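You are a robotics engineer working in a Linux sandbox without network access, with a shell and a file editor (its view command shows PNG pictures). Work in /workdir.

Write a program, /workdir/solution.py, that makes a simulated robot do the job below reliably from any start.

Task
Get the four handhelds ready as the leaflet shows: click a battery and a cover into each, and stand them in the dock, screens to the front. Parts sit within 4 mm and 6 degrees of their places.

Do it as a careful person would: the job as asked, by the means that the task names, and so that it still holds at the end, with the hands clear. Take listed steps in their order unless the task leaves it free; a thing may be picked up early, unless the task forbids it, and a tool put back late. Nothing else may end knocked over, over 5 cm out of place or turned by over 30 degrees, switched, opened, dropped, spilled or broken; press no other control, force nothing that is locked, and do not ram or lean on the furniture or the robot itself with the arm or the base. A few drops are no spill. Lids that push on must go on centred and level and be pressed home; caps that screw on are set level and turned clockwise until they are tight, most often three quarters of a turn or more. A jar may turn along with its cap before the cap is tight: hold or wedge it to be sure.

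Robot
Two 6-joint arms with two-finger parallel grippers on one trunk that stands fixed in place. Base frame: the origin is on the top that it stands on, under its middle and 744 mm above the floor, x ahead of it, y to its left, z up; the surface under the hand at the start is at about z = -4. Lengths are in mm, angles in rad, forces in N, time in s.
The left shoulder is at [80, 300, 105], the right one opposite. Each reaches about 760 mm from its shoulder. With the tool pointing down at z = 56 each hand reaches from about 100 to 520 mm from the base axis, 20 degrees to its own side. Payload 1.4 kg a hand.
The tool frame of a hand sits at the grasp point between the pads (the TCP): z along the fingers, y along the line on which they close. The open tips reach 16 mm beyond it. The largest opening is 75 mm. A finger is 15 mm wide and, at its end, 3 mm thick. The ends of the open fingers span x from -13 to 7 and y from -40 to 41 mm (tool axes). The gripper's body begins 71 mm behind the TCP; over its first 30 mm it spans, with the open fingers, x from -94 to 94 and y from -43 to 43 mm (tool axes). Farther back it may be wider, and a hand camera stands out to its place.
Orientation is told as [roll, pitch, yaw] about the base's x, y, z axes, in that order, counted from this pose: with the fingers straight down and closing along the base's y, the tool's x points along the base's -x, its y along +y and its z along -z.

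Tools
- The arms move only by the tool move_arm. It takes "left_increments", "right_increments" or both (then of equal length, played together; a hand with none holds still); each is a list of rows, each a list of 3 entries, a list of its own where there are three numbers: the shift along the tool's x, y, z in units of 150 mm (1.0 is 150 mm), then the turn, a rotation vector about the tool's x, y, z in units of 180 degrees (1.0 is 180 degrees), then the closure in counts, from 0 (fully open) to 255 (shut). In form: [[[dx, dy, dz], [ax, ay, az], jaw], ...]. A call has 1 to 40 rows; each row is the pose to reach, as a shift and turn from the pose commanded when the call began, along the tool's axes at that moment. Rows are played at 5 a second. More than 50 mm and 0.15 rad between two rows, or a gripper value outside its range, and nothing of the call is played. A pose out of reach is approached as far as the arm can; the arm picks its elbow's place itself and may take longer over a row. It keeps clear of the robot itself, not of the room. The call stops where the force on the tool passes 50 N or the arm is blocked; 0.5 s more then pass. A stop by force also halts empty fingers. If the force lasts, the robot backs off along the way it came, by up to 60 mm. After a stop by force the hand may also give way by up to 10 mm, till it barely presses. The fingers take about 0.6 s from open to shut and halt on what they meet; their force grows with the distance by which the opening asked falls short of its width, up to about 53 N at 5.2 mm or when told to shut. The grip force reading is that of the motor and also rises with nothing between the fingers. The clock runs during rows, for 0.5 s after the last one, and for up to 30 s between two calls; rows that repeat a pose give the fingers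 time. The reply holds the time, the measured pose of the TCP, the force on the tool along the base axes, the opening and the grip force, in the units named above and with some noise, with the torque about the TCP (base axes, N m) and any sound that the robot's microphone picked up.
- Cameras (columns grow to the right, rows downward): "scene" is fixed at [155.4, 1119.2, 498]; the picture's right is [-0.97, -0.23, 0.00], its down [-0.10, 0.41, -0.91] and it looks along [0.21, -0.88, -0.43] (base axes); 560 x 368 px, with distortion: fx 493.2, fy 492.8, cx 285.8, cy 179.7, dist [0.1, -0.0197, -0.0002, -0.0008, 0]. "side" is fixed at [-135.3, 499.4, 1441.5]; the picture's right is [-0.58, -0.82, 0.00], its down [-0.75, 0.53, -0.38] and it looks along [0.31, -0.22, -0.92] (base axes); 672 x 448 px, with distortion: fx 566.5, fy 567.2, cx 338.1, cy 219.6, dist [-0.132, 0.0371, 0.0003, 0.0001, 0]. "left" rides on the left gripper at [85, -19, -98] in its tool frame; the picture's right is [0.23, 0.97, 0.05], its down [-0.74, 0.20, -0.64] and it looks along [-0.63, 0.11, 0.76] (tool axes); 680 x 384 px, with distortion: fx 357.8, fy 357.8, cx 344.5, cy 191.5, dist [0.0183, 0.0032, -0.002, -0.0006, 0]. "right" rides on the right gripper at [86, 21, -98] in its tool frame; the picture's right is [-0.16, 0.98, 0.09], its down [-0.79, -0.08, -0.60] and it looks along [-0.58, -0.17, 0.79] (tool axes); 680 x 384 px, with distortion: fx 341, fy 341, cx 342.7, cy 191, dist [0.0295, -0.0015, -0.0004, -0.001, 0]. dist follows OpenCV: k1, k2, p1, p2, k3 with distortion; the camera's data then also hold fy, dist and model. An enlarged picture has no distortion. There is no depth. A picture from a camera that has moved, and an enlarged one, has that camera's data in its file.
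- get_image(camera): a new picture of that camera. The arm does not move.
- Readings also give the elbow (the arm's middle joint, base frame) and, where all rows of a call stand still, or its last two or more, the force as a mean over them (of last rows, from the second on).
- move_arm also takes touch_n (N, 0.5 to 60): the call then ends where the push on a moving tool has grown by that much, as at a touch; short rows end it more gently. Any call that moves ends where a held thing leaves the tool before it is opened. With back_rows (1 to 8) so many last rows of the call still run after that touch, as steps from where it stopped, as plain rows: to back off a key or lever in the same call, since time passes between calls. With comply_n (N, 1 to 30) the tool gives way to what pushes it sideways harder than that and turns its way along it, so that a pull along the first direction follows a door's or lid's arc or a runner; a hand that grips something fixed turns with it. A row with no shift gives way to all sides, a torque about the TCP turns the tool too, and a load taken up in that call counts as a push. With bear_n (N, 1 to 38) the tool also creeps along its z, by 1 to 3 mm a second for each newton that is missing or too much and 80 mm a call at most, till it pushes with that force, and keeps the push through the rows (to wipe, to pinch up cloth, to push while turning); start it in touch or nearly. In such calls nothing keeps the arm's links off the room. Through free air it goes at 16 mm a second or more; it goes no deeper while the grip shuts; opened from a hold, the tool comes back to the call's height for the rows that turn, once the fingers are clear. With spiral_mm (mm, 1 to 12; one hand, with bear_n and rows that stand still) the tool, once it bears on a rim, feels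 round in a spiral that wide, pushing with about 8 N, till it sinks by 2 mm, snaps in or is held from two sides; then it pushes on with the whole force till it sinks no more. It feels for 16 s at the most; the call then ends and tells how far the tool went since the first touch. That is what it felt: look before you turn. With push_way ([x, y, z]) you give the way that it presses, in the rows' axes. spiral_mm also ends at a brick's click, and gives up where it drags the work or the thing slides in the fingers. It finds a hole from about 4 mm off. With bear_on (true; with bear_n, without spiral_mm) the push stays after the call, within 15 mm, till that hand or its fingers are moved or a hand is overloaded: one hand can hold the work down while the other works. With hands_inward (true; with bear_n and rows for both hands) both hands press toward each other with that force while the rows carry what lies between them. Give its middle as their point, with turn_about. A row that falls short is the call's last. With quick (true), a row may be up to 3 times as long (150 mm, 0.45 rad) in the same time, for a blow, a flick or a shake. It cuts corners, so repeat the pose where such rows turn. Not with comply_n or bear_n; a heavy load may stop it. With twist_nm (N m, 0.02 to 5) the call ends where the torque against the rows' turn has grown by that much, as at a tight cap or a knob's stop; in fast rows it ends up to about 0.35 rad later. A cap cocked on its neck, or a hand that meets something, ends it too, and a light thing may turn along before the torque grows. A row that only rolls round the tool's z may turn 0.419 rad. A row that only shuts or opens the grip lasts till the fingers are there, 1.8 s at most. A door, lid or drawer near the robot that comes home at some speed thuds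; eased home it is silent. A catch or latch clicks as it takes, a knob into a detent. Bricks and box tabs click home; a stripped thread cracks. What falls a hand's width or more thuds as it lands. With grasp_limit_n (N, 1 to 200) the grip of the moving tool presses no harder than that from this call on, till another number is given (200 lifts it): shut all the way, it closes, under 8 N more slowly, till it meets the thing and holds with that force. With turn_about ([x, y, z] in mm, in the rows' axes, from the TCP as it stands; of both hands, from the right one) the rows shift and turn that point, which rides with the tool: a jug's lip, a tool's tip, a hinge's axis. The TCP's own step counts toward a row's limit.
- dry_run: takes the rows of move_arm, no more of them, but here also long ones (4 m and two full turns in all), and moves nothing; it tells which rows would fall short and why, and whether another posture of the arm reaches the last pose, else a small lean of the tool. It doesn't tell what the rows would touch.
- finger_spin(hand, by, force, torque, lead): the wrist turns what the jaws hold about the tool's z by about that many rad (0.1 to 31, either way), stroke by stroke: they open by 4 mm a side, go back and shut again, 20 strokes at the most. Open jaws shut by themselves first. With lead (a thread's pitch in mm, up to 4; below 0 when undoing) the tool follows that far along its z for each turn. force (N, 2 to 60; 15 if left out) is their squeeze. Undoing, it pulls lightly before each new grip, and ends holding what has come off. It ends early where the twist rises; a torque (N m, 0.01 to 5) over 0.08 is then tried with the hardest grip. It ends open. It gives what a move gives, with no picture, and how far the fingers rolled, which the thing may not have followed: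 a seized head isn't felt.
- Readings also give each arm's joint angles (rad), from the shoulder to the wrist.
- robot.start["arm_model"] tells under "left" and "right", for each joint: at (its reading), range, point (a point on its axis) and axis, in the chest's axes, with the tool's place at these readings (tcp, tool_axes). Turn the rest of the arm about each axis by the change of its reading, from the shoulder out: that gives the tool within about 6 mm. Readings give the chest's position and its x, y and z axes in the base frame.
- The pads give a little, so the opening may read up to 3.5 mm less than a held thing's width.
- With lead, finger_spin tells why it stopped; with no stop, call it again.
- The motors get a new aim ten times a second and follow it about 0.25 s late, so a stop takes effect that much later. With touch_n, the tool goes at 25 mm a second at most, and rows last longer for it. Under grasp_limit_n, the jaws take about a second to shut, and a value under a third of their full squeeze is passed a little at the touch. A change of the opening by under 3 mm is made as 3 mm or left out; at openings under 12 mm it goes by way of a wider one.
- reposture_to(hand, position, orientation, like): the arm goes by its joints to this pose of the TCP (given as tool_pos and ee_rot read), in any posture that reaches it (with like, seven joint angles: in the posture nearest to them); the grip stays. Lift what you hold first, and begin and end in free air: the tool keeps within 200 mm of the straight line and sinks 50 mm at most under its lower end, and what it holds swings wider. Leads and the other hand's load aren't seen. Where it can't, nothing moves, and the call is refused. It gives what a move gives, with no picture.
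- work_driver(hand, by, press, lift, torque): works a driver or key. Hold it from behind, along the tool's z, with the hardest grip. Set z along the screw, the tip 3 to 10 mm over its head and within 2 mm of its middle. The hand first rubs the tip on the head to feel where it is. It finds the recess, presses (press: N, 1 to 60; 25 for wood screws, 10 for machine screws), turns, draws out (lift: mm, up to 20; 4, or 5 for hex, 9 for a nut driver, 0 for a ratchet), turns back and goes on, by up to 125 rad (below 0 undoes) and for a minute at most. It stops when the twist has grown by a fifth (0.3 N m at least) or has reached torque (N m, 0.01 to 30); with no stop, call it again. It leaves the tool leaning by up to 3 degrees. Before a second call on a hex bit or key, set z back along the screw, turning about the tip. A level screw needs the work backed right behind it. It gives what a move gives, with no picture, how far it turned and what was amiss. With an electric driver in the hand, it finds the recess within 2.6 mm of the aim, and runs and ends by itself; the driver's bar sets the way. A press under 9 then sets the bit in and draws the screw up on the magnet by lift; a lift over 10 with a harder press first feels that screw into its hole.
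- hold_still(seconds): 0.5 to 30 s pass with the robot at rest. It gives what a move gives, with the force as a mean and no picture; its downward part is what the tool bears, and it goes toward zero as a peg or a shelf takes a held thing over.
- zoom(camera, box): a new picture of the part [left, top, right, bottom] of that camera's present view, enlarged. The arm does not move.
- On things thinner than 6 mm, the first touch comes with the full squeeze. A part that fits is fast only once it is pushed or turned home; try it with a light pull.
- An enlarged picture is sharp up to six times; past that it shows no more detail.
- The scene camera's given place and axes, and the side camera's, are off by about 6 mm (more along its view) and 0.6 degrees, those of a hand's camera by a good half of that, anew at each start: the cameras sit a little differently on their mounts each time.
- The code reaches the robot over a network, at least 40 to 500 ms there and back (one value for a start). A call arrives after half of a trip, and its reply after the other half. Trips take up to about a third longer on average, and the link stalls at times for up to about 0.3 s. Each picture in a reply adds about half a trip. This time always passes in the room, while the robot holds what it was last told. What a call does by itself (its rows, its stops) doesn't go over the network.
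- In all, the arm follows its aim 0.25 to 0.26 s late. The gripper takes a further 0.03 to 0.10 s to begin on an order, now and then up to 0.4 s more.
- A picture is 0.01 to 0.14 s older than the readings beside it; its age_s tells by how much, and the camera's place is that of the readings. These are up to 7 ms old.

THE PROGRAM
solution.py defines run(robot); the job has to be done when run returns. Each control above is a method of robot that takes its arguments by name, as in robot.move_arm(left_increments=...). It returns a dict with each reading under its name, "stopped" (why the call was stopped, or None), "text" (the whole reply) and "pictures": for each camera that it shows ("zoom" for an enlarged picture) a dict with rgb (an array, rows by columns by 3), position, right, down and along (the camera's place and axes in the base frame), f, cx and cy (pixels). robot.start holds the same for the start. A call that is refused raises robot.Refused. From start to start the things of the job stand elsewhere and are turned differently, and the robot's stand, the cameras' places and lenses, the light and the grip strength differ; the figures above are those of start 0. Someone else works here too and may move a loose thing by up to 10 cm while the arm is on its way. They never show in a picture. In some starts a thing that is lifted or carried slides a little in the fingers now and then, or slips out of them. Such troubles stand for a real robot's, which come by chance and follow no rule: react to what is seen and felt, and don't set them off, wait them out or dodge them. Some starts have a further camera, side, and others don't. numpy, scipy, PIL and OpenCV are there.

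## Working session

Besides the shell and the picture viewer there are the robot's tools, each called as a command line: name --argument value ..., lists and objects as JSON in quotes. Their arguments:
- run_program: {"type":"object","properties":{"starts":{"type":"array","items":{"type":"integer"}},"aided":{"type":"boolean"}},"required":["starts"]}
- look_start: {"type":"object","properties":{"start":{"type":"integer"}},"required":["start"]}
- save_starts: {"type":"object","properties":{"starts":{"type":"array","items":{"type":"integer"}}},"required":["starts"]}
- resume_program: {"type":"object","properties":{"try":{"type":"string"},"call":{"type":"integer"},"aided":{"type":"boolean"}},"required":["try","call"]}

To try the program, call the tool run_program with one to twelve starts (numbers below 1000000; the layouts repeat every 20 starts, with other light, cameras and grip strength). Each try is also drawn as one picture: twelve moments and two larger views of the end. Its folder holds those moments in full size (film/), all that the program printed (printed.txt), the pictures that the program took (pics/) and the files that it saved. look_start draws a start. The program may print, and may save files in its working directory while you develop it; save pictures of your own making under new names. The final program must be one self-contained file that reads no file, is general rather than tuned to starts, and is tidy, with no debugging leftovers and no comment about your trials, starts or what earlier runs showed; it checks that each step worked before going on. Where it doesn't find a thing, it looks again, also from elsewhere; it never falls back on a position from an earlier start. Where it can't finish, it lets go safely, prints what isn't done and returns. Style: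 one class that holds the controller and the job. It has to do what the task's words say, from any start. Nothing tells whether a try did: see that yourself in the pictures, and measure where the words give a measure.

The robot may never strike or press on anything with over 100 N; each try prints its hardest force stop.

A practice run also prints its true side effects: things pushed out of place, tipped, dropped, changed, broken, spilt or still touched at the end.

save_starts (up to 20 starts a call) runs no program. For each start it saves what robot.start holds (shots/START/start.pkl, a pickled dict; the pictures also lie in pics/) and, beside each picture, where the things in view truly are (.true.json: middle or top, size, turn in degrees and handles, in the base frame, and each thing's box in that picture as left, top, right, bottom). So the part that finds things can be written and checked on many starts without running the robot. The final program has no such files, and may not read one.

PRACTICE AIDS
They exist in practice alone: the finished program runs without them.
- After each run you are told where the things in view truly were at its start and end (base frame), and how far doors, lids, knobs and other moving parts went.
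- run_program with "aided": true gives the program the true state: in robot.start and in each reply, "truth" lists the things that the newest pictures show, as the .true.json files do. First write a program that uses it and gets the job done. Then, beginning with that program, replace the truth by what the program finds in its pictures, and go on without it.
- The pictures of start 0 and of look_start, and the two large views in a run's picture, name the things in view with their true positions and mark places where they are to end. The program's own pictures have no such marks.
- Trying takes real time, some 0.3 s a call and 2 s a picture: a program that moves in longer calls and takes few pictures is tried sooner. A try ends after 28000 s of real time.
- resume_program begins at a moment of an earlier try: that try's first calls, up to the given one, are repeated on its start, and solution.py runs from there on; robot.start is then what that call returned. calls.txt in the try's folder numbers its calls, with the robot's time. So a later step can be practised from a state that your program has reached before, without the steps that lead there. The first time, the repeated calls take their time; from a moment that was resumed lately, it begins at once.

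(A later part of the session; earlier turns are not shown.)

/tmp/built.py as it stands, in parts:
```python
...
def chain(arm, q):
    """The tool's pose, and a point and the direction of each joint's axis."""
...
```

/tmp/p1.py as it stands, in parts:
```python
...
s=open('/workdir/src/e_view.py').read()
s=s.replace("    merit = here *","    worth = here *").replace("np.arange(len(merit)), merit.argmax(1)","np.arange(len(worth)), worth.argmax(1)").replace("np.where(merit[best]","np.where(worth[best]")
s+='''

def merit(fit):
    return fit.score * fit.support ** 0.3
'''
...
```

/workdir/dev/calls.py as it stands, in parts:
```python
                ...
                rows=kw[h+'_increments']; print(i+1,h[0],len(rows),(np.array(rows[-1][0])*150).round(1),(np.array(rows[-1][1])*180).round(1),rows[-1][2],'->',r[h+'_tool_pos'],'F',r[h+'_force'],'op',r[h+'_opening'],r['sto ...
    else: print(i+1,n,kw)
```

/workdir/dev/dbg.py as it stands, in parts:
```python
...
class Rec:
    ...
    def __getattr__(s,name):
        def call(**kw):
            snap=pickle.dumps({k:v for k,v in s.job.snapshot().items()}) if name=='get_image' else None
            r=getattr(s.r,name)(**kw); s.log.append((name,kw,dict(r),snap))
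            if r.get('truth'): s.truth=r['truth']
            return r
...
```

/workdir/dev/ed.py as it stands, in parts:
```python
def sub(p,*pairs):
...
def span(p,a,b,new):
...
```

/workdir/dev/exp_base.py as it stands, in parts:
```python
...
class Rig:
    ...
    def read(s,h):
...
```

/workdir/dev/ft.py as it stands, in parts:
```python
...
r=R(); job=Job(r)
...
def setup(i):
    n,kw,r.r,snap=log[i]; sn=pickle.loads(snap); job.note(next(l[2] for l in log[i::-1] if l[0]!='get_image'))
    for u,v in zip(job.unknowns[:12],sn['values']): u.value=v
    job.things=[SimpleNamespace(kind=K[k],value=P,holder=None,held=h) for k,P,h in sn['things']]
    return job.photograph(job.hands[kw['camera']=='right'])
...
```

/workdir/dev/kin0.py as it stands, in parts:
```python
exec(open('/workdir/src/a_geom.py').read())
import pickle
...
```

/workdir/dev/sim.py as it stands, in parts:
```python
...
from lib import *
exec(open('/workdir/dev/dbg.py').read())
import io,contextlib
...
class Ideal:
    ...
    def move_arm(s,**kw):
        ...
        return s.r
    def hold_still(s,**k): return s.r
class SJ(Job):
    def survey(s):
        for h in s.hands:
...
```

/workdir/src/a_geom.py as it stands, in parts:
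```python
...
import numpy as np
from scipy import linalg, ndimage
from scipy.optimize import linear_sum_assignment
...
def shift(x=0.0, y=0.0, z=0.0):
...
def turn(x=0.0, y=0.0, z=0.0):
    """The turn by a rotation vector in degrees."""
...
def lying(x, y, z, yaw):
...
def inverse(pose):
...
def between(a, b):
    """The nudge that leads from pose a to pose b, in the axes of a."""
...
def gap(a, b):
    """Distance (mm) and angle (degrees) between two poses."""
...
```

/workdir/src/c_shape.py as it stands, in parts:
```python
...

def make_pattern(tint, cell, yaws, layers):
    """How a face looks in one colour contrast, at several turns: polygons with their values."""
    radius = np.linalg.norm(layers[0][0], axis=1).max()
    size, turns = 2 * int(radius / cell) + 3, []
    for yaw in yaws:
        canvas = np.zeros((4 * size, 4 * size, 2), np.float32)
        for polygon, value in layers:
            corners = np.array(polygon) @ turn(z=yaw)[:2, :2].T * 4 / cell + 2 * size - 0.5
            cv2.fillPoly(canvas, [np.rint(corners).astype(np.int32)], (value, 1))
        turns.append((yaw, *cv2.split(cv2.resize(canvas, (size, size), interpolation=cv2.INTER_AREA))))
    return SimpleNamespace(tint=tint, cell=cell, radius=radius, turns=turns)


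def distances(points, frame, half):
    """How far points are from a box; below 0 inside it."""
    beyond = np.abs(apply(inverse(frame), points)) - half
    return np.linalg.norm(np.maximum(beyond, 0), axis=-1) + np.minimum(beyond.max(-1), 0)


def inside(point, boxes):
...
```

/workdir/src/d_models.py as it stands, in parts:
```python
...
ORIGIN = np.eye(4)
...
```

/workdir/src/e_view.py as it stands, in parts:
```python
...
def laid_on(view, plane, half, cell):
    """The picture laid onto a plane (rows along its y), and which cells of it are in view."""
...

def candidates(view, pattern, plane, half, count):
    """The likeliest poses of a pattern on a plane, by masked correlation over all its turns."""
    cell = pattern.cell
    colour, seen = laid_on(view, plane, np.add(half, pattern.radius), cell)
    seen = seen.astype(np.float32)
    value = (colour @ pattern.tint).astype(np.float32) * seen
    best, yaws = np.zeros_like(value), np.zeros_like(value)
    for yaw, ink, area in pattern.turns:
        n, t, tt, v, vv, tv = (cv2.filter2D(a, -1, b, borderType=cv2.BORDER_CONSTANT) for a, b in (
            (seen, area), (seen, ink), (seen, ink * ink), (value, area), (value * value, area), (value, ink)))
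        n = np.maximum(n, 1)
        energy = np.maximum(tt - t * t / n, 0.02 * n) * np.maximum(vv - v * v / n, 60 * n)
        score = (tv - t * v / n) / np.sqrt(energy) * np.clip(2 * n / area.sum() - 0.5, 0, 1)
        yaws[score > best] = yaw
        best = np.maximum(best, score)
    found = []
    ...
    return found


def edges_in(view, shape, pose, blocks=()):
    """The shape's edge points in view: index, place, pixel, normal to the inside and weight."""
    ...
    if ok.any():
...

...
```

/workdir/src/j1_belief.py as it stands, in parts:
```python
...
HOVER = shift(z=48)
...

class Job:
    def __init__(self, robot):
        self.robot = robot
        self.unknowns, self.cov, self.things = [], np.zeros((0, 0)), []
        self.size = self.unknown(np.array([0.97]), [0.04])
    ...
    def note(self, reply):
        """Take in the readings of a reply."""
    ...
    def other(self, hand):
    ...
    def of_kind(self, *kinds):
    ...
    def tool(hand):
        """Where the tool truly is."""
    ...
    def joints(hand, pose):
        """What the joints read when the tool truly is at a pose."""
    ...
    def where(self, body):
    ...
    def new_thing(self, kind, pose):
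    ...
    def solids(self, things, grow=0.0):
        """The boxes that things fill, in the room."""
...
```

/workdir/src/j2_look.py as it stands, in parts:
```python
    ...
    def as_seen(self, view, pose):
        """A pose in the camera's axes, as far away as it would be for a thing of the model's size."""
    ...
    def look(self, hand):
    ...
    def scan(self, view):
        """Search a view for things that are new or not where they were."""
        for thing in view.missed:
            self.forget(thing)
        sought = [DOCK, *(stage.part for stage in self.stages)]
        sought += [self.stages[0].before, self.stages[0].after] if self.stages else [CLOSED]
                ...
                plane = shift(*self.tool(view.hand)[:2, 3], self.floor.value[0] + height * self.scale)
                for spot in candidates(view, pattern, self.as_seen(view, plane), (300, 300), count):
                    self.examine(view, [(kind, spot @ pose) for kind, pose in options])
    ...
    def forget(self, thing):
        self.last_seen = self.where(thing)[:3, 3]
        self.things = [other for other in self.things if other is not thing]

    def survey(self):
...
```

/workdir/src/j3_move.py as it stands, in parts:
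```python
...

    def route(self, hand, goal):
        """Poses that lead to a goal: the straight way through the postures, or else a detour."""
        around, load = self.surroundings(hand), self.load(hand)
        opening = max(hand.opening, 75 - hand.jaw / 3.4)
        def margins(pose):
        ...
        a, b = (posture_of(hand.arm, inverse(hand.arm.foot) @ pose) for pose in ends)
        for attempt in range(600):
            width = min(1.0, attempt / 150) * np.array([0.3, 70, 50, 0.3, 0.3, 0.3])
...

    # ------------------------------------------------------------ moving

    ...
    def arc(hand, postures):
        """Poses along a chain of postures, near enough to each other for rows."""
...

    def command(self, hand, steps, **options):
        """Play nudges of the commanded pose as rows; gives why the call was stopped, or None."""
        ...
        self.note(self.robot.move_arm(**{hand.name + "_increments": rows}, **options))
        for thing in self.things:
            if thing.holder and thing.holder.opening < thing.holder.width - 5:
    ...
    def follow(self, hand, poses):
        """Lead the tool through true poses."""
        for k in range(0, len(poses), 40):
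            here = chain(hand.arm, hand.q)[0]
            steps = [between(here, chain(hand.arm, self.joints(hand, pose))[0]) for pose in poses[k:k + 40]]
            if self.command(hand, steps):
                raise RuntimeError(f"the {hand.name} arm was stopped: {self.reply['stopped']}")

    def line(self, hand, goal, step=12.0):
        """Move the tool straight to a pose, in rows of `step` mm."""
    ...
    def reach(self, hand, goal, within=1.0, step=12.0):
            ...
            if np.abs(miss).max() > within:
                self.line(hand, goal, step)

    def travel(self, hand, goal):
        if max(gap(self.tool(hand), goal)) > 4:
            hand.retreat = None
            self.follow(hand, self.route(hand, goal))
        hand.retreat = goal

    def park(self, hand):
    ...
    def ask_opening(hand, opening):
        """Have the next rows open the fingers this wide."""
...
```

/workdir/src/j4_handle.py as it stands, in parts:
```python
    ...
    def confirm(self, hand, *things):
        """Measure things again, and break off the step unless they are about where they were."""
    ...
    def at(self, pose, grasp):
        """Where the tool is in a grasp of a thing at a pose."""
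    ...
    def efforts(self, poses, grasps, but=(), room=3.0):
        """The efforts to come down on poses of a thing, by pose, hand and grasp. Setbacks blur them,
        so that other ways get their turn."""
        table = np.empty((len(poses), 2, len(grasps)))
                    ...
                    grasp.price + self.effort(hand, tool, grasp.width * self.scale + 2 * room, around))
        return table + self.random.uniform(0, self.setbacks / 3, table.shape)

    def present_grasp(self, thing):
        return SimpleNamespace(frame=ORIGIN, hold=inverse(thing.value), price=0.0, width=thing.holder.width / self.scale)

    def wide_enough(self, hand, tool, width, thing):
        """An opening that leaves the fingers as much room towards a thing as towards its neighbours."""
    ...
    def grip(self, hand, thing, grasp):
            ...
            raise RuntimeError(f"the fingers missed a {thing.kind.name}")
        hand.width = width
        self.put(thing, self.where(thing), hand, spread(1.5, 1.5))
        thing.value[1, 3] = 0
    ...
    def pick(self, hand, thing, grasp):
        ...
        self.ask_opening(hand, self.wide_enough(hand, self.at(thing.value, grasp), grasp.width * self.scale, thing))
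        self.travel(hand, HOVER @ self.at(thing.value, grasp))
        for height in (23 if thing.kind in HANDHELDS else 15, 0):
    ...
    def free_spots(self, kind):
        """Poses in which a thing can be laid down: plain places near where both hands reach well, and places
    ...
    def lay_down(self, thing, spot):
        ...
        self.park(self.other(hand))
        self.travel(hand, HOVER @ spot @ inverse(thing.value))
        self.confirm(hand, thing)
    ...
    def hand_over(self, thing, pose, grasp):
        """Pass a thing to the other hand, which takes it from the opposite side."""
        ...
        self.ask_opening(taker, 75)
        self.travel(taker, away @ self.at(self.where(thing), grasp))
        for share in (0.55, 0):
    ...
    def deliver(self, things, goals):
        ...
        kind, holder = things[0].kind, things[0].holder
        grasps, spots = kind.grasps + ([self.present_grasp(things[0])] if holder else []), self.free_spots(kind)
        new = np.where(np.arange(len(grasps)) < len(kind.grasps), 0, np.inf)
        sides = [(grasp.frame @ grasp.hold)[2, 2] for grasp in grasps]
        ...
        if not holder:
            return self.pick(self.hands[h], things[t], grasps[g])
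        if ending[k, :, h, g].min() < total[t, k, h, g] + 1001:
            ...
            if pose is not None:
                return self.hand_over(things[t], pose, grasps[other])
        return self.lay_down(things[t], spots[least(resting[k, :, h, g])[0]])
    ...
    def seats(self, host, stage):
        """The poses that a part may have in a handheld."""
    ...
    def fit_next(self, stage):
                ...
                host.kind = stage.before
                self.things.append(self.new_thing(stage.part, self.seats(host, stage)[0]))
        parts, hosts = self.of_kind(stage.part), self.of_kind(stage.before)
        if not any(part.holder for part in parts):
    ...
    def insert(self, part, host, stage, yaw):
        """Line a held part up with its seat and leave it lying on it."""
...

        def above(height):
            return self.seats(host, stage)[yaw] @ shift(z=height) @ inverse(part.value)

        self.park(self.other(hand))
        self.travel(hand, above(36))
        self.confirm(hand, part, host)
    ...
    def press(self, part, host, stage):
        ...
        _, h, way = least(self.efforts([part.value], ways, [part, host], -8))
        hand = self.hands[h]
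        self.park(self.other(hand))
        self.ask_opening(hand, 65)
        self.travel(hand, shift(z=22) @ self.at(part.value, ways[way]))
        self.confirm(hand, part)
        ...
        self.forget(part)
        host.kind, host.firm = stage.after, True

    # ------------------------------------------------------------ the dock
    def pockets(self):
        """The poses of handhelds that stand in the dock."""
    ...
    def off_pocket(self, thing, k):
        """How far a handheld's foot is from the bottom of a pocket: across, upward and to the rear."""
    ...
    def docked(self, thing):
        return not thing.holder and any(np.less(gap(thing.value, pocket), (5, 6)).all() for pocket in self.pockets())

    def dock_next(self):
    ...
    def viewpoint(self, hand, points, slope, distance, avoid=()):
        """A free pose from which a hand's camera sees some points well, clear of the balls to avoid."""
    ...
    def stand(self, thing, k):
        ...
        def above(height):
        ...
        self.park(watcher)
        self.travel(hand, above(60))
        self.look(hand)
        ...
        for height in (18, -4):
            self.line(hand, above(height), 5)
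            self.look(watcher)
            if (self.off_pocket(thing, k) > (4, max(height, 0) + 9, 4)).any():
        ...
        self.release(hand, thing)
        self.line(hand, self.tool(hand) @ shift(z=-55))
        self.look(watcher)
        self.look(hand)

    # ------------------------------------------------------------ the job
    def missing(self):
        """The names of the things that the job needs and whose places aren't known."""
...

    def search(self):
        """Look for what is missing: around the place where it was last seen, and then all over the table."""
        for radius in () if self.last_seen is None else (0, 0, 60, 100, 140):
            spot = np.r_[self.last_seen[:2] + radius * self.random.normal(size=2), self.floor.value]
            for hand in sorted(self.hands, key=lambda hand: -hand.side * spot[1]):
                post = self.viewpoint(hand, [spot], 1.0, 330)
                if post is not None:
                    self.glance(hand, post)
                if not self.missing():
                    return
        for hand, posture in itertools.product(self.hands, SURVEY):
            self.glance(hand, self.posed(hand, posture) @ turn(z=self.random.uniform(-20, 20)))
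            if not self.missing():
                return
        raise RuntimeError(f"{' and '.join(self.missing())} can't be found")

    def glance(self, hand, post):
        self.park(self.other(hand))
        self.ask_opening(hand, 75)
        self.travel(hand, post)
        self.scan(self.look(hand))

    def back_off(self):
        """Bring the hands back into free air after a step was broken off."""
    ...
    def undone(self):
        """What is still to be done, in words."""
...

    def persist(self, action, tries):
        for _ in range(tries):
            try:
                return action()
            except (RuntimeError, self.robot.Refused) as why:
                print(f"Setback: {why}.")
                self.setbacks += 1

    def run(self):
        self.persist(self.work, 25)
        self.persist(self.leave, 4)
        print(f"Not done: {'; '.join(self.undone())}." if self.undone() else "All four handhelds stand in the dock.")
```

```bash
cd /workdir/dev && export OMP_NUM_THREADS=1 OPENBLAS_NUM_THREADS=1 && cat > /tmp/p5.py <<'EOF'
from ed import *
span('src/c_shape.py','def make_pattern','def distances','''def make_pattern(tint, cell, yaws, layers):
    """How a face looks in one colour contrast, from polygons with their values: for each of several turns,
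    the spectra of its area, its values and their squares, on a grid of about 700 mm."""
    size, spectra = fft.next_fast_len(700 // cell, real=True), []
    half = int(np.linalg.norm(layers[0][0], axis=1).max() / cell) + 1
    for yaw in yaws:
        canvas = np.zeros((8 * half + 4, 8 * half + 4, 2), np.float32)
        for polygon, value in layers:
            corners = np.array(polygon) @ turn(z=yaw)[:2, :2].T * 4 / cell + 4 * half + 1.5
            cv2.fillPoly(canvas, [np.rint(corners).astype(np.int32)], (value, 1))
        ink, area = cv2.split(cv2.resize(canvas, None, fx=0.25, fy=0.25, interpolation=cv2.INTER_AREA))
        spectra.append(fft.rfft2(np.array([area, ink, ink * ink]), (size, size)).conj())
    return SimpleNamespace(tint=tint, cell=cell, size=size, half=half, yaws=yaws, spectra=spectra)


''')
span('src/e_view.py','def candidates','def edges_in','''def candidates(view, pattern, plane, count):
    """The likeliest poses of a pattern on a plane, by masked correlation over all its turns."""
    cell, grid = pattern.cell, (pattern.size, pattern.size)
    colour, seen = laid_on(view, plane, (335, 335), cell)
    value, middle = colour @ pattern.tint * seen, len(seen) // 2 - pattern.half
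    picture = fft.rfft2(np.array([seen, value, value * value], np.float32), grid)[[0, 0, 0, 1, 2, 1]]
    best, yaws = np.zeros(grid, np.float32), np.zeros(grid)
    for yaw, spectra in zip(pattern.yaws, pattern.spectra):
        n, t, tt, v, vv, tv = fft.irfft2(picture * spectra[[0, 1, 2, 0, 0, 1]], grid)
        n = np.maximum(n, 1)
        energy = np.maximum(tt - t * t / n, 0.02 * n) * np.maximum(vv - v * v / n, 60 * n)
        score = (tv - t * v / n) / np.sqrt(energy) * np.clip(2 * n / spectra[0, 0, 0].real - 0.5, 0, 1)
        yaws[score > best] = yaw
        best = np.maximum(best, score)
    found = []
    while len(found) < count and best.max() > 0.45:
        row, column = (int(i) for i in np.unravel_index(best.argmax(), grid))
        found.append(plane @ lying((column - middle) * cell, (row - middle) * cell, 0, yaws[row, column]))
        cv2.circle(best, (column, row), int(30 / cell), 0, -1)
    return found


''')
sub('src/a_geom.py',("from scipy import linalg, ndimage","from scipy import fft, linalg, ndimage"))
sub('src/j2_look.py',("self.as_seen(view, plane), (300, 300), count)","self.as_seen(view, plane), count)"))

# ---- moving: dry runs, arrival
span('src/j3_move.py','    def route(self','        around, load','''    def route(self, hand, goal, onward):
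        """Poses that lead to a goal: the straight way through the postures, or else a detour. The robot's own
        check has to let the tool through them, and on to some further poses."""
''')
span('src/j3_move.py','        for attempt in range(600):','    # ------------------------------------------------------------ moving','''        refusals = 0
        for attempt in range(600):
            width = min(1.0, attempt / 150 + refusals / 4) * np.array([0.3, 70, 50, 0.3, 0.3, 0.3])
            bend = (self.random.normal(size=6) + (0.3 * hand.side, -0.7, 1, -0.3, 0, 0)) * width
            shares = np.sort(self.random.uniform(size=(2, 6 if attempt > 200 else 1)), axis=0)
            poses = self.arc(hand, [a, *(a + (b - a) * shares + bend)[:2 * attempt], b])
            if all((margins(pose) >= needed).all() for pose in poses[1::2] + poses[::2]):
                rows = self.rows(hand, self.steps(hand, poses[::-1 - len(poses) // 36][::-1] + list(onward)))
                if "short" not in self.robot.dry_run(**rows)["text"]:
                    return poses
                refusals += 1
                if refusals > 7:
                    break
        raise RuntimeError(f"the {hand.name} arm has no free way")

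''')
span('src/j3_move.py','    def command(self','        for thing in self.things:','''    def steps(self, hand, poses):
        """The nudges of the commanded pose that lead the tool through true poses."""
        here = chain(hand.arm, hand.q)[0]
        return [between(here, chain(hand.arm, self.joints(hand, pose))[0]) for pose in poses]

    @staticmethod
    def rows(hand, steps):
        return {hand.name + "_increments": [[(v[:3] / 150).tolist(), (v[3:] / np.pi).tolist(), hand.jaw] for v in steps]}

    def command(self, hand, steps, **options):
        """Play nudges of the commanded pose as rows; gives why the call was stopped, or None."""
        self.note(self.robot.move_arm(**self.rows(hand, steps), **options))
''')
span('src/j3_move.py','            here = chain(hand.arm, hand.q)[0]\n            steps','                raise RuntimeError(f"the {hand.name} arm was stopped','''            if self.command(hand, self.steps(hand, poses[k:k + 40])):
''')
sub('src/j3_move.py',('''                self.line(hand, goal, step)

    def travel(self, hand, goal):
''','''                self.line(hand, goal, step)
                if gap(goal, self.tool(hand))[0] > 12:
                    raise RuntimeError(f"the {hand.name} hand was held up")

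    def travel(self, hand, goal, *onward):
'''),("""            hand.retreat = None
            self.follow(hand, self.route(hand, goal))
""","""            poses, hand.retreat = self.route(hand, goal, onward), None
            self.follow(hand, poses)
"""))
sub('src/j4_handle.py',
("        self.last_seen = self.where(thing)[:3, 3]\n        self.forget(thing)\n","        self.forget(thing)\n"),
('''by pose, hand and grasp. Setbacks blur them,
        so that other ways get their turn."""''','''by pose, hand and grasp. A grasp that has
        failed costs more, so that others get their turn."""'''),
("        return table + self.random.uniform(0, self.setbacks / 3, table.shape)\n","""        return table + [[8 * sum(tried[0] is hand and tried[1] is grasp for tried in self.failures) for grasp in grasps]
                        for hand in self.hands]
"""),
('''    def present_grasp(self, thing):
        return SimpleNamespace(frame=ORIGIN, hold=inverse(thing.value), price=0.0, width=thing.holder.width / self.scale)

''',''),
("        hand.width = width\n","        hand.width, hand.grasp = width, SimpleNamespace(frame=ORIGIN, price=0.0, width=grasp.width)\n"),
("self.travel(hand, HOVER @ self.at(thing.value, grasp))","self.travel(hand, HOVER @ self.at(thing.value, grasp), self.at(thing.value, grasp))"),
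("self.travel(hand, HOVER @ spot @ inverse(thing.value))","self.travel(hand, HOVER @ spot @ inverse(thing.value), spot @ inverse(thing.value))"),
("self.travel(taker, away @ self.at(self.where(thing), grasp))","self.travel(taker, away @ self.at(self.where(thing), grasp), self.at(self.where(thing), grasp))"),
("self.travel(hand, above(36))","self.travel(hand, above(36), above(0))"),
("self.travel(hand, above(60))","self.travel(hand, above(60), above(0))"),
("self.travel(hand, shift(z=22) @ self.at(part.value, ways[way]))","self.travel(hand, *(shift(z=height) @ self.at(part.value, ways[way]) for height in (22, -30)))"),
("        hand = self.hands[h]\n        self.park","        hand = self.hands[h]\n        self.attempt = hand, ways[way]\n        self.park"),
("""        grasps, spots = kind.grasps + ([self.present_grasp(things[0])] if holder else []), self.free_spots(kind)
""","""        grasps, spots = kind.grasps, self.free_spots(kind)
        if holder:
            holder.grasp.hold, grasps, self.attempt = inverse(things[0].value), grasps + [holder.grasp], (holder, holder.grasp)
"""),
("""            return self.pick(self.hands[h], things[t], grasps[g])""","""            self.attempt = self.hands[h], grasps[g]
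            return self.pick(self.hands[h], things[t], grasps[g])"""),
("""                return self.hand_over(things[t], pose, grasps[other])""","""                self.attempt = self.other(holder), grasps[other]
                return self.hand_over(things[t], pose, grasps[other])"""),
("        host.kind, host.firm = stage.after, True\n","        host.kind, host.firm, self.failures = stage.after, True, []\n"),
("""                self.things.append(self.new_thing(stage.part, self.seats(host, stage)[0]))
""","""                if not any(inside(part.value[:3, 3], self.solids([host], 5)) for part in self.of_kind(stage.part)):
                    self.things.append(self.new_thing(stage.part, self.seats(host, stage)[0]))
"""),
("""        return not thing.holder and any(np.less(gap(thing.value, pocket), (5, 6)).all() for pocket in self.pockets())
""","""        return not thing.holder and any((self.off_pocket(thing, k) < (5, 4, 6)).all() and gap(thing.value, pocket)[1] < 8
                                        for k, pocket in enumerate(self.pockets()))
"""),
("""        self.line(hand, self.tool(hand) @ shift(z=-55))
        self.look(watcher)
        self.look(hand)
""","""        hand.retreat = self.tool(hand) @ shift(z=-55)
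        self.line(hand, hand.retreat)
        self.confirm(watcher, thing)
        if not self.docked(thing):
            raise RuntimeError("a handheld doesn't stand right")
        self.failures = []
"""),
("""            self.line(hand, above(height), 5)
""","""            self.line(hand, above(height, 2 * (height < 0)), 5)
"""),
("""        def above(height):
            return self.pockets()[k] @ shift(y=height) @ inverse(thing.value)
""","""        def above(height, nod=0):
            return self.pockets()[k] @ shift(y=height - 43) @ turn(x=nod) @ shift(y=43) @ inverse(thing.value)
"""))
span('src/j4_handle.py','    def search(self)','    def back_off','''    def search(self):
        """Look for what is missing: around the place where it was last seen, and then all over the table."""
        spots = [] if self.last_seen is None else [
            self.last_seen[:2] + radius * self.random.normal(size=2) for radius in (0, 0, 50, 80)]
        spots += [np.add(spot, self.random.uniform(-50, 50, 2)) for spot in TOUR * 2]
        for x, y in spots:
            for hand in sorted(self.hands, key=lambda hand: -hand.side * y)[:1 + (abs(y) < 200)]:
                post = self.viewpoint(hand, [(x, y, self.floor.value[0])], 1.0, self.random.uniform(230, 350))
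                if post is not None:
                    with contextlib.suppress(RuntimeError):
                        self.glance(hand, post)
                if not self.missing():
                    return
        raise LookupError(f"{' and '.join(self.missing())} can't be found")

    def glance(self, hand, post):
        self.park(self.other(hand))
        self.ask_opening(hand, 75)
        self.travel(hand, post)
        self.scan(self.look(hand))

''')
sub('src/j1_belief.py',("\n\n\nclass Job:","\nTOUR = [(250, 100), (140, 0), (280, -120), (280, -260), (420, -50), (420, 180), (280, 300), (260, 430)]  # for searches\n\n\nclass Job:"))
span('src/j4_handle.py','    def persist(self',None,'''    def persist(self, action, tries):
        """Take an action up again after each setback, unless too many come in a row."""
        self.failures = []
        for _ in range(60):
            try:
                action()
                break
            except (RuntimeError, LookupError, self.robot.Refused) as why:
                print(f"Setback: {why}.")
                self.failures.append(self.attempt)
                if len(self.failures) >= tries or isinstance(why, LookupError):
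                    break

    def run(self):
        self.persist(self.work, 20)
        self.persist(self.leave, 5)
        print(f"Not done: {'; '.join(self.undone())}." if self.undone() else "All four handhelds stand in the dock.")
''')
sub('dev/sim.py',("    def hold_still(s,**k): return s.r\n","    def hold_still(s,**k): return s.r\n    def dry_run(s,**k): assert len(list(k.values())[0])<=40; return dict(text='')\n"))
sub('dev/dbg.py',("            if r.get('truth')","            if name=='dry_run' and 'short' in r['text']: print(f'   #{len(s.log)} dry',len(list(kw.values())[0]),r['text'][r['text'].find('('):][:70])\n            if r.get('truth')"))
sub('dev/ft.py',("if l[0]!='get_image'))","if l[0] not in ('get_image','dry_run')))"))
sub('dev/calls.py',("    else: print(i+1,n,kw)","    elif n!='dry_run': print(i+1,n,kw)"))
EOF
python - <<'EOF'
import sys; sys.path.insert(0,'/workdir/dev'); exec(open('/tmp/p5.py').read())
EOF
python sv.py 017_start6 017_start13 014_start3 > /tmp/a.txt & (python sv.py 017_start1 017_start15; python sim.py 21 6) > /tmp/b.txt; wait; cat /tmp/a.txt /tmp/b.txt
```

```text
017_start6 45s n 13 ghosts [] mean [-9.6 -2.4  7.1 -0.2  0.1] dev [1.4 1.  0.3 0.4 0.1] scale 0.993/0.994 sight [2, 3, 3, 4, 5, 5, 6, 6, 6, 6, 7, 7, 10]
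017_start13 41s n 13 ghosts [] mean [-8.1 -0.8  3.   0.3  0.1] dev [2.  0.7 0.4 0.7 0.1] scale 0.981/0.983 sight [1, 2, 2, 3, 4, 5, 5, 6, 6, 8, 8, 8, 12]
014_start3 47s n 13 ghosts [] mean [-0.3 -6.2  6.3 -0.2  0.1] dev [1.1 1.3 0.4 0.5 0.2] scale 0.975/0.978 sight [3, 4, 4, 5, 5, 5, 7, 7, 8, 9, 9, 10, 11]
017_start1 53s n 13 ghosts [] mean [-11.7  -2.9   6.4  -0.2   0.2] dev [1.3 0.8 1.2 0.6 1.4] scale 0.920/0.922 sight [2, 2, 5, 5, 5, 6, 6, 7, 7, 8, 8, 9, 9]
017_start15 43s n 13 ghosts [] mean [ 0.7 -4.7  4.  -0.3  0.1] dev [2.7 1.7 0.5 0.5 0.2] scale 0.941/0.944 sight [2, 3, 3, 5, 5, 5, 6, 7, 7, 7, 7, 7, 11]
21 ok docked 4 calls 241 t 514 cpu 28 relays 0 0 1 blind 0 overs 4 setbacks 0 leaf 999 
6 ok docked 2 calls 459 t 906 cpu 31 relays 0 0 0 blind 0 overs 3 setbacks 20 leaf 999 
```

```bash
cd /workdir && ls src dev && wc -l src/*.py && cat mk.sh && cat dev/e5.py dev/e6.py
```

```text
dev:
ba1.pkl
ba1.py
ba2.py
ba2z.py
ba3.pkl
ba3.py
bench.py
calls.py
common.py
crop.py
dbg.py
det1.py
dk.py
dry.py
e1.py
e2.py
e3.py
e4.py
e5.py
e6.py
e7.py
ed.py
err1.py
err2.py
err3.py
exp_base.py
fe.py
fing.py
ft.py
hm.py
ho.py
kin0.py
lay.py
lib.py
m1.png
m2.png
mkbench.py
mont.py
near.py
pm.py
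pole.py
rect.py
res.py
rp.py
sim.py
sv.py
t1.py
vw.py

src:
a_geom.py
b_arm.py
c_shape.py
d_models.py
e_view.py
j1_belief.py
j2_look.py
j3_move.py
j4_handle.py
  102 src/a_geom.py
   73 src/b_arm.py
  126 src/c_shape.py
  185 src/d_models.py
  157 src/e_view.py
  149 src/j1_belief.py
  175 src/j2_look.py
  160 src/j3_move.py
  445 src/j4_handle.py
 1572 total
#!/bin/bash
cd /workdir; cat src/[a-y]*.py dev/dbg.py "$@" > solution.py; python -m py_compile solution.py
def exp(s):
    try: s.run()
    finally: show(s)
RESUME=1
def exp(s):
    s.stages=s.stages[RESUME:]
    _sv=s.survey
    def sv():
        _sv(); show(s)
    s.survey=sv
    try: s.run()
    finally: show(s)
```

```bash
cd /workdir && cat src/a_geom.py src/b_arm.py src/c_shape.py
```

```text
"""Click a battery and a cover into each of four handhelds and stand them in their dock.

The hand cameras fit edge models of the things to their pictures. One Kalman filter takes all
these fits, and so learns where the things are and how far each arm truly is from its readings.
"""
import contextlib
import itertools
import math
from types import SimpleNamespace

import cv2
import numpy as np
from scipy import fft, linalg, ndimage
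from scipy.optimize import linear_sum_assignment
from scipy.spatial import ConvexHull
from scipy.spatial.distance import cdist
from scipy.spatial.transform import Rotation

EYE = np.eye(3)
DOWN = np.diag([-1.0, 1.0, -1.0, 1.0])  # the tool pointing down, closing along y


# ---------------------------------------------------------------- poses (4 x 4, mm)

def shift(x=0.0, y=0.0, z=0.0):
    pose = np.eye(4)
    pose[:3, 3] = x, y, z
    return pose


def turn(x=0.0, y=0.0, z=0.0):
    """The turn by a rotation vector in degrees."""
    return nudge((0.0, 0.0, 0.0, math.radians(x), math.radians(y), math.radians(z)))


def nudge(v):
    """The pose of a shift (mm) and a rotation vector (rad)."""
    pose = np.eye(4)
    pose[:3, :3] = cv2.Rodrigues(np.array(v[3:6], float))[0]
    pose[:3, 3] = v[:3]
    return pose


def lying(x, y, z, yaw):
    return shift(x, y, z) @ turn(z=yaw)


def inverse(pose):
    out = np.eye(4)
    out[:3, :3] = pose[:3, :3].T
    out[:3, 3] = -pose[:3, :3].T @ pose[:3, 3]
    return out


def scaled(pose, factor):
    out = pose.copy()
    out[:3, 3] *= factor
    return out


def apply(pose, points):
    return np.asarray(points, float) @ pose[:3, :3].T + pose[:3, 3]


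def rotvec(m):
    v = 0.5 * np.array([m[2, 1] - m[1, 2], m[0, 2] - m[2, 0], m[1, 0] - m[0, 1]])
    sine, cosine = math.sqrt(v @ v), 0.5 * (m[0, 0] + m[1, 1] + m[2, 2] - 1)
    if cosine < -0.9:
        return Rotation.from_matrix(m[:3, :3]).as_rotvec()
    return v if sine < 1e-9 else v * (math.atan2(sine, cosine) / sine)


def between(a, b):
    """The nudge that leads from pose a to pose b, in the axes of a."""
    step = inverse(a) @ b
    return np.concatenate([step[:3, 3], rotvec(step)])


def gap(a, b):
    """Distance (mm) and angle (degrees) between two poses."""
    v = between(a, b)
    return np.linalg.norm(v[:3]), math.degrees(np.linalg.norm(v[3:]))


def heading(pose):
    return math.degrees(math.atan2(pose[1, 0], pose[0, 0]))


def lean(pose):
    return math.degrees(math.acos(np.clip(pose[2, 2], -1, 1)))


def adjoint(pose):
    """The matrix that takes a nudge of a pose to the same motion about the outer frame."""
    out = np.kron(np.eye(2), pose[:3, :3])
    out[:3, 3:] = np.cross(pose[:3, 3], pose[:3, :3].T).T
    return out


def spread(mm, degrees):
    """Standard deviations for a nudge."""
    return np.concatenate([np.ones(3) * mm, np.ones(3) * np.radians(degrees)])


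# ---------------------------------------------------------------- kinematics

JOINTS = [0, 1, 3, 4, 5, 6]  # the third reading belongs to no joint
SQUARE = np.array([0, 0, np.pi / 2, np.pi / 2, np.pi / 2, 0])  # upper arm up, tool down


def make_arm(model, chest):
    """An arm of a yaw joint, three parallel joints, a side tilt and a roll, told from its foot."""
    points, axes = np.array(model["point"], float)[JOINTS] + chest, np.array(model["axis"], float)[JOINTS]
    foot = points[0] * (1, 1, 0)
    arm = SimpleNamespace(foot=shift(*foot), points=points - foot, axes=axes / np.linalg.norm(axes, axis=1)[:, None],
                          at=np.array(model["at"], float)[JOINTS], limits=np.array(model["range"], float)[JOINTS],
                          tool=shift(*(np.array(model["tcp"]) + chest - foot)))
    arm.tool[:3, :3] = Rotation.from_matrix(np.array(model["tool_axes"]).T).as_matrix()
    arm.tool, arm.points, arm.axes = chain(arm, SQUARE)
    arm.at, p = SQUARE, arm.points
    arm.sense = np.sign([arm.axes[0, 2], arm.axes[4, 0], arm.axes[5, 2]])
    arm.wrist = apply(inverse(arm.tool), [p[5, 0], p[5, 1], p[4, 2]])
    arm.shoulder = p[1, [0, 2]]
    arm.upper = p[2, 2] - p[1, 2]
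    arm.fore = math.hypot(p[3, 0] - p[2, 0], p[3, 2] - p[2, 2])
    arm.crook = math.atan2(p[3, 2] - p[2, 2], p[3, 0] - p[2, 0])
    arm.neck = p[3, 2] - p[4, 2]
    return arm


def chain(arm, q):
    """The tool's pose, and a point and the direction of each joint's axis."""
    rot, pos = np.eye(3), np.zeros(3)
    points, axes = np.empty((6, 3)), np.empty((6, 3))
    for i in range(6):
        points[i], axes[i] = rot @ arm.points[i] + pos, rot @ arm.axes[i]
        rot = rot @ cv2.Rodrigues(arm.axes[i] * (q[i] - arm.at[i]))[0]
        pos = points[i] - rot @ arm.points[i]
    pose = shift(*pos)
    pose[:3, :3] = rot
    return pose @ arm.tool, points, axes


def posture_of(arm, pose):
    """A pose as the wrist's bearing, radius and height, and the tool's pitch, tilt and roll."""
    x, y, height = apply(pose, arm.wrist)
    bearing = math.atan2(y, x)
    c, s = math.cos(bearing), math.sin(bearing)
    m = np.array([[c, s, 0], [-s, c, 0], [0, 0, 1]]) @ pose[:3, :3] @ DOWN[:3, :3]
    return np.array([bearing, math.hypot(x, y), height, math.atan2(m[0, 2], m[2, 2]),
                     -math.asin(max(-1.0, min(1.0, m[1, 2]))), math.atan2(m[1, 0], m[1, 1])])


def pose_of(arm, posture):
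    bearing, _, _, pitch, tilt, roll = np.degrees(posture)
    return (turn(z=bearing) @ shift(posture[1], 0, posture[2]) @ turn(y=pitch) @ turn(x=tilt) @ turn(z=roll)
            @ DOWN @ shift(*-arm.wrist))


def joints_of(arm, pose):
    """The joint angles of a pose, limits aside; a pose that is too far away stretches the arm."""
    bearing, radius, height, pitch, tilt, roll = posture_of(arm, pose)
    out = radius + arm.neck * math.sin(pitch) - arm.shoulder[0]
    up = height + arm.neck * math.cos(pitch) - arm.shoulder[1]
    cosine = (out ** 2 + up ** 2 - arm.upper ** 2 - arm.fore ** 2) / (2 * arm.upper * arm.fore)
    bend = math.acos(max(-1.0, min(1.0, cosine)))
    first = math.atan2(out, up) - math.atan2(arm.fore * math.sin(bend), arm.upper + arm.fore * math.cos(bend))
    second = bend + arm.crook
    return np.array([bearing * arm.sense[0], first, second, pitch + np.pi - first - second,
                     np.pi / 2 + tilt * arm.sense[1], roll * arm.sense[2]])


def slack(arm, q):
    """Degrees that the joint nearest to its end has left; below 0 out of reach."""
    return math.degrees(min((q - arm.limits[:, 0]).min(), (arm.limits[:, 1] - q).min(), q[2] - arm.crook - 0.25))


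# ---------------------------------------------------------------- shapes

# Tints, as shares of red, green, blue and saturation: what grows towards the inside of an edge.
LIGHT = np.array([0.33, 0.34, 0.33, 0.0])
ORANGE = np.array([1.0, -0.4, -0.6, 0.0])
BLUE = np.array([-0.4, -0.6, 1.0, 0.0])
GOLD = np.array([0.5, 0.5, 0.0, 0.0])
GREEN = np.array([-0.5, 1.0, -0.2, 0.0])
SLATE = np.array([-0.15, -0.2, -0.2, -0.8])


def rectangle(x0, x1, y0, y1):
    return [(x0, y0), (x1, y0), (x1, y1), (x0, y1)]


def disc(x, y, radius, corners=10):
    return [(x + radius * math.cos(a), y + radius * math.sin(a))
            for a in np.linspace(0, 2 * np.pi, corners, endpoint=False)]


def arrow(tail, neck, tip, shaft, barb):
    return [(-shaft, tail), (shaft, tail), (shaft, neck), (barb, neck), (0, tip), (-barb, neck), (-shaft, neck)]


def edge(a, b, face, flank, tint, rounding=0.0, weight=1.0, crease=0.0):
    """An edge between two faces. It counts by `weight` as an outline or as a printed line (no
    flank), and by `crease` where both faces show."""
    return np.r_[a, b, face, flank, tint, rounding, weight, crease]


def printed(frame, polygon, tint, weight=1.0, sides=None):
    """The edges of a polygon that is printed, anticlockwise, on the xy plane of a frame."""
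    corners = apply(frame, [(x, y, 0) for x, y in polygon])
    return [edge(corners[i], corners[(i + 1) % len(corners)], frame[:3, 2], np.zeros(3), tint, weight=weight)
            for i in sides or range(len(corners))]


def box(frame, half, tint, rounding, top=1.0, upright=1.0, bottom=1.0, crease=0.0):
    """The edges of a box, with a weight for those at its top, sides and bottom."""
    half, rot, edges = np.array(half, float), frame[:3, :3], []
    for along, first, second in ((0, 2, 1), (1, 2, 0), (2, 0, 1)):
        for s, t in itertools.product((1, -1), repeat=2):
            weight = upright if along == 2 else top if s > 0 else bottom
            middle, reach = (s * EYE[first] + t * EYE[second]) * half, EYE[along] * (half - rounding)
            edges.append(edge(apply(frame, middle - reach), apply(frame, middle + reach), s * rot[:, first],
                              t * rot[:, second], tint, rounding, weight, crease * (along != 2 and s > 0)))
    return [line for line in edges if line[-2:].any()]


def make_shape(step, edges, blocks=()):
    """Points along the edges of a thing, and the blocks (frame, half size) by which it hides things."""
    rows = []
    for line in edges:
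        a, way = line[:3], line[3:6] - line[:3]
        length = np.linalg.norm(way)
        count = max(1, int(length / step))
        rows += [np.r_[a + way * (i + 0.8) / (count + 0.6), way / length, line[6:]] for i in range(count)]
    point, along, face, flank, tint, rest = np.split(np.array(rows), (3, 6, 9, 12, 16), axis=1)
    return SimpleNamespace(step=step, point=point, along=along, face=face, flank=flank, tint=tint,
                           rounding=rest[:, 0], weight=rest[:, 1], crease=rest[:, 2],
                           blocks=[(frame, np.array(half, float)) for frame, half in blocks])


def facing(shape, eye):
    """The edge points that an eye sees: index, place, way to the inside and weight."""
    distance = np.linalg.norm(eye - shape.point, axis=1)
    ray = (eye - shape.point) / distance[:, None]
    on_face, on_flank = (shape.face * ray).sum(1), (shape.flank * ray).sum(1)
    flat = ~shape.flank.any(1)
    outline = ~flat & (on_face * on_flank < 0)
    weight = np.where(outline | flat & (on_face > 0.2), shape.weight,
                      shape.crease * (on_face > 0.1) * np.clip(1000 * on_flank / distance - 1, 0, 1))
    both = shape.face + shape.flank
    out = np.where(outline[:, None], np.cross(shape.along, ray), both)
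    out *= (np.sign((out * both).sum(1)) / (np.linalg.norm(out, axis=1) + 1e-9))[:, None]
    inward = np.where(flat[:, None], np.cross(shape.face, shape.along),
                      np.where(outline[:, None], -out, -shape.flank))
    point = shape.point + shape.rounding[:, None] * (out - both)
    index = np.flatnonzero(weight > 0)
    index = index[~hidden(eye, point[index], shape.blocks, -0.7)]
    return index, point[index], inward[index], weight[index]


def hidden(eye, points, blocks, margin):
    """Which points lie behind one of the blocks, grown by a margin."""
    out = np.zeros(len(points), bool)
    for frame, half in blocks:
        back = inverse(frame)
        start = apply(back, eye)
        ray = apply(back, points) - start + 1e-9
        a, b = (-half - margin - start) / ray, (half + margin - start) / ray
        enter, leave = np.minimum(a, b).max(1), np.maximum(a, b).min(1)
        out |= (enter < leave) & (enter < 1) & (leave > 0)
    return out


def make_pattern(tint, cell, yaws, layers):
    """How a face looks in one colour contrast, from polygons with their values: for each of several turns,
    the spectra of its area, its values and their squares, on a grid of about 700 mm."""
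    size, spectra = fft.next_fast_len(700 // cell, real=True), []
    half = int(np.linalg.norm(layers[0][0], axis=1).max() / cell) + 1
    for yaw in yaws:
        canvas = np.zeros((8 * half + 4, 8 * half + 4, 2), np.float32)
        for polygon, value in layers:
            corners = np.array(polygon) @ turn(z=yaw)[:2, :2].T * 4 / cell + 4 * half + 1.5
            cv2.fillPoly(canvas, [np.rint(corners).astype(np.int32)], (value, 1))
        ink, area = cv2.split(cv2.resize(canvas, None, fx=0.25, fy=0.25, interpolation=cv2.INTER_AREA))
        spectra.append(fft.rfft2(np.array([area, ink, ink * ink]), (size, size)).conj())
    return SimpleNamespace(tint=tint, cell=cell, size=size, half=half, yaws=yaws, spectra=spectra)


def distances(points, frame, half):
    """How far points are from a box; below 0 inside it."""
    beyond = np.abs(apply(inverse(frame), points)) - half
    return np.linalg.norm(np.maximum(beyond, 0), axis=-1) + np.minimum(beyond.max(-1), 0)


def inside(point, boxes):
    return any(distances(point, frame, half) < 0 for frame, half in boxes)


def apart(a, b):
    """The least distance between two sets of balls."""
    return (cdist(a[:, :3], b[:, :3]) - a[:, 3:] - b[:, 3]).min()
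```

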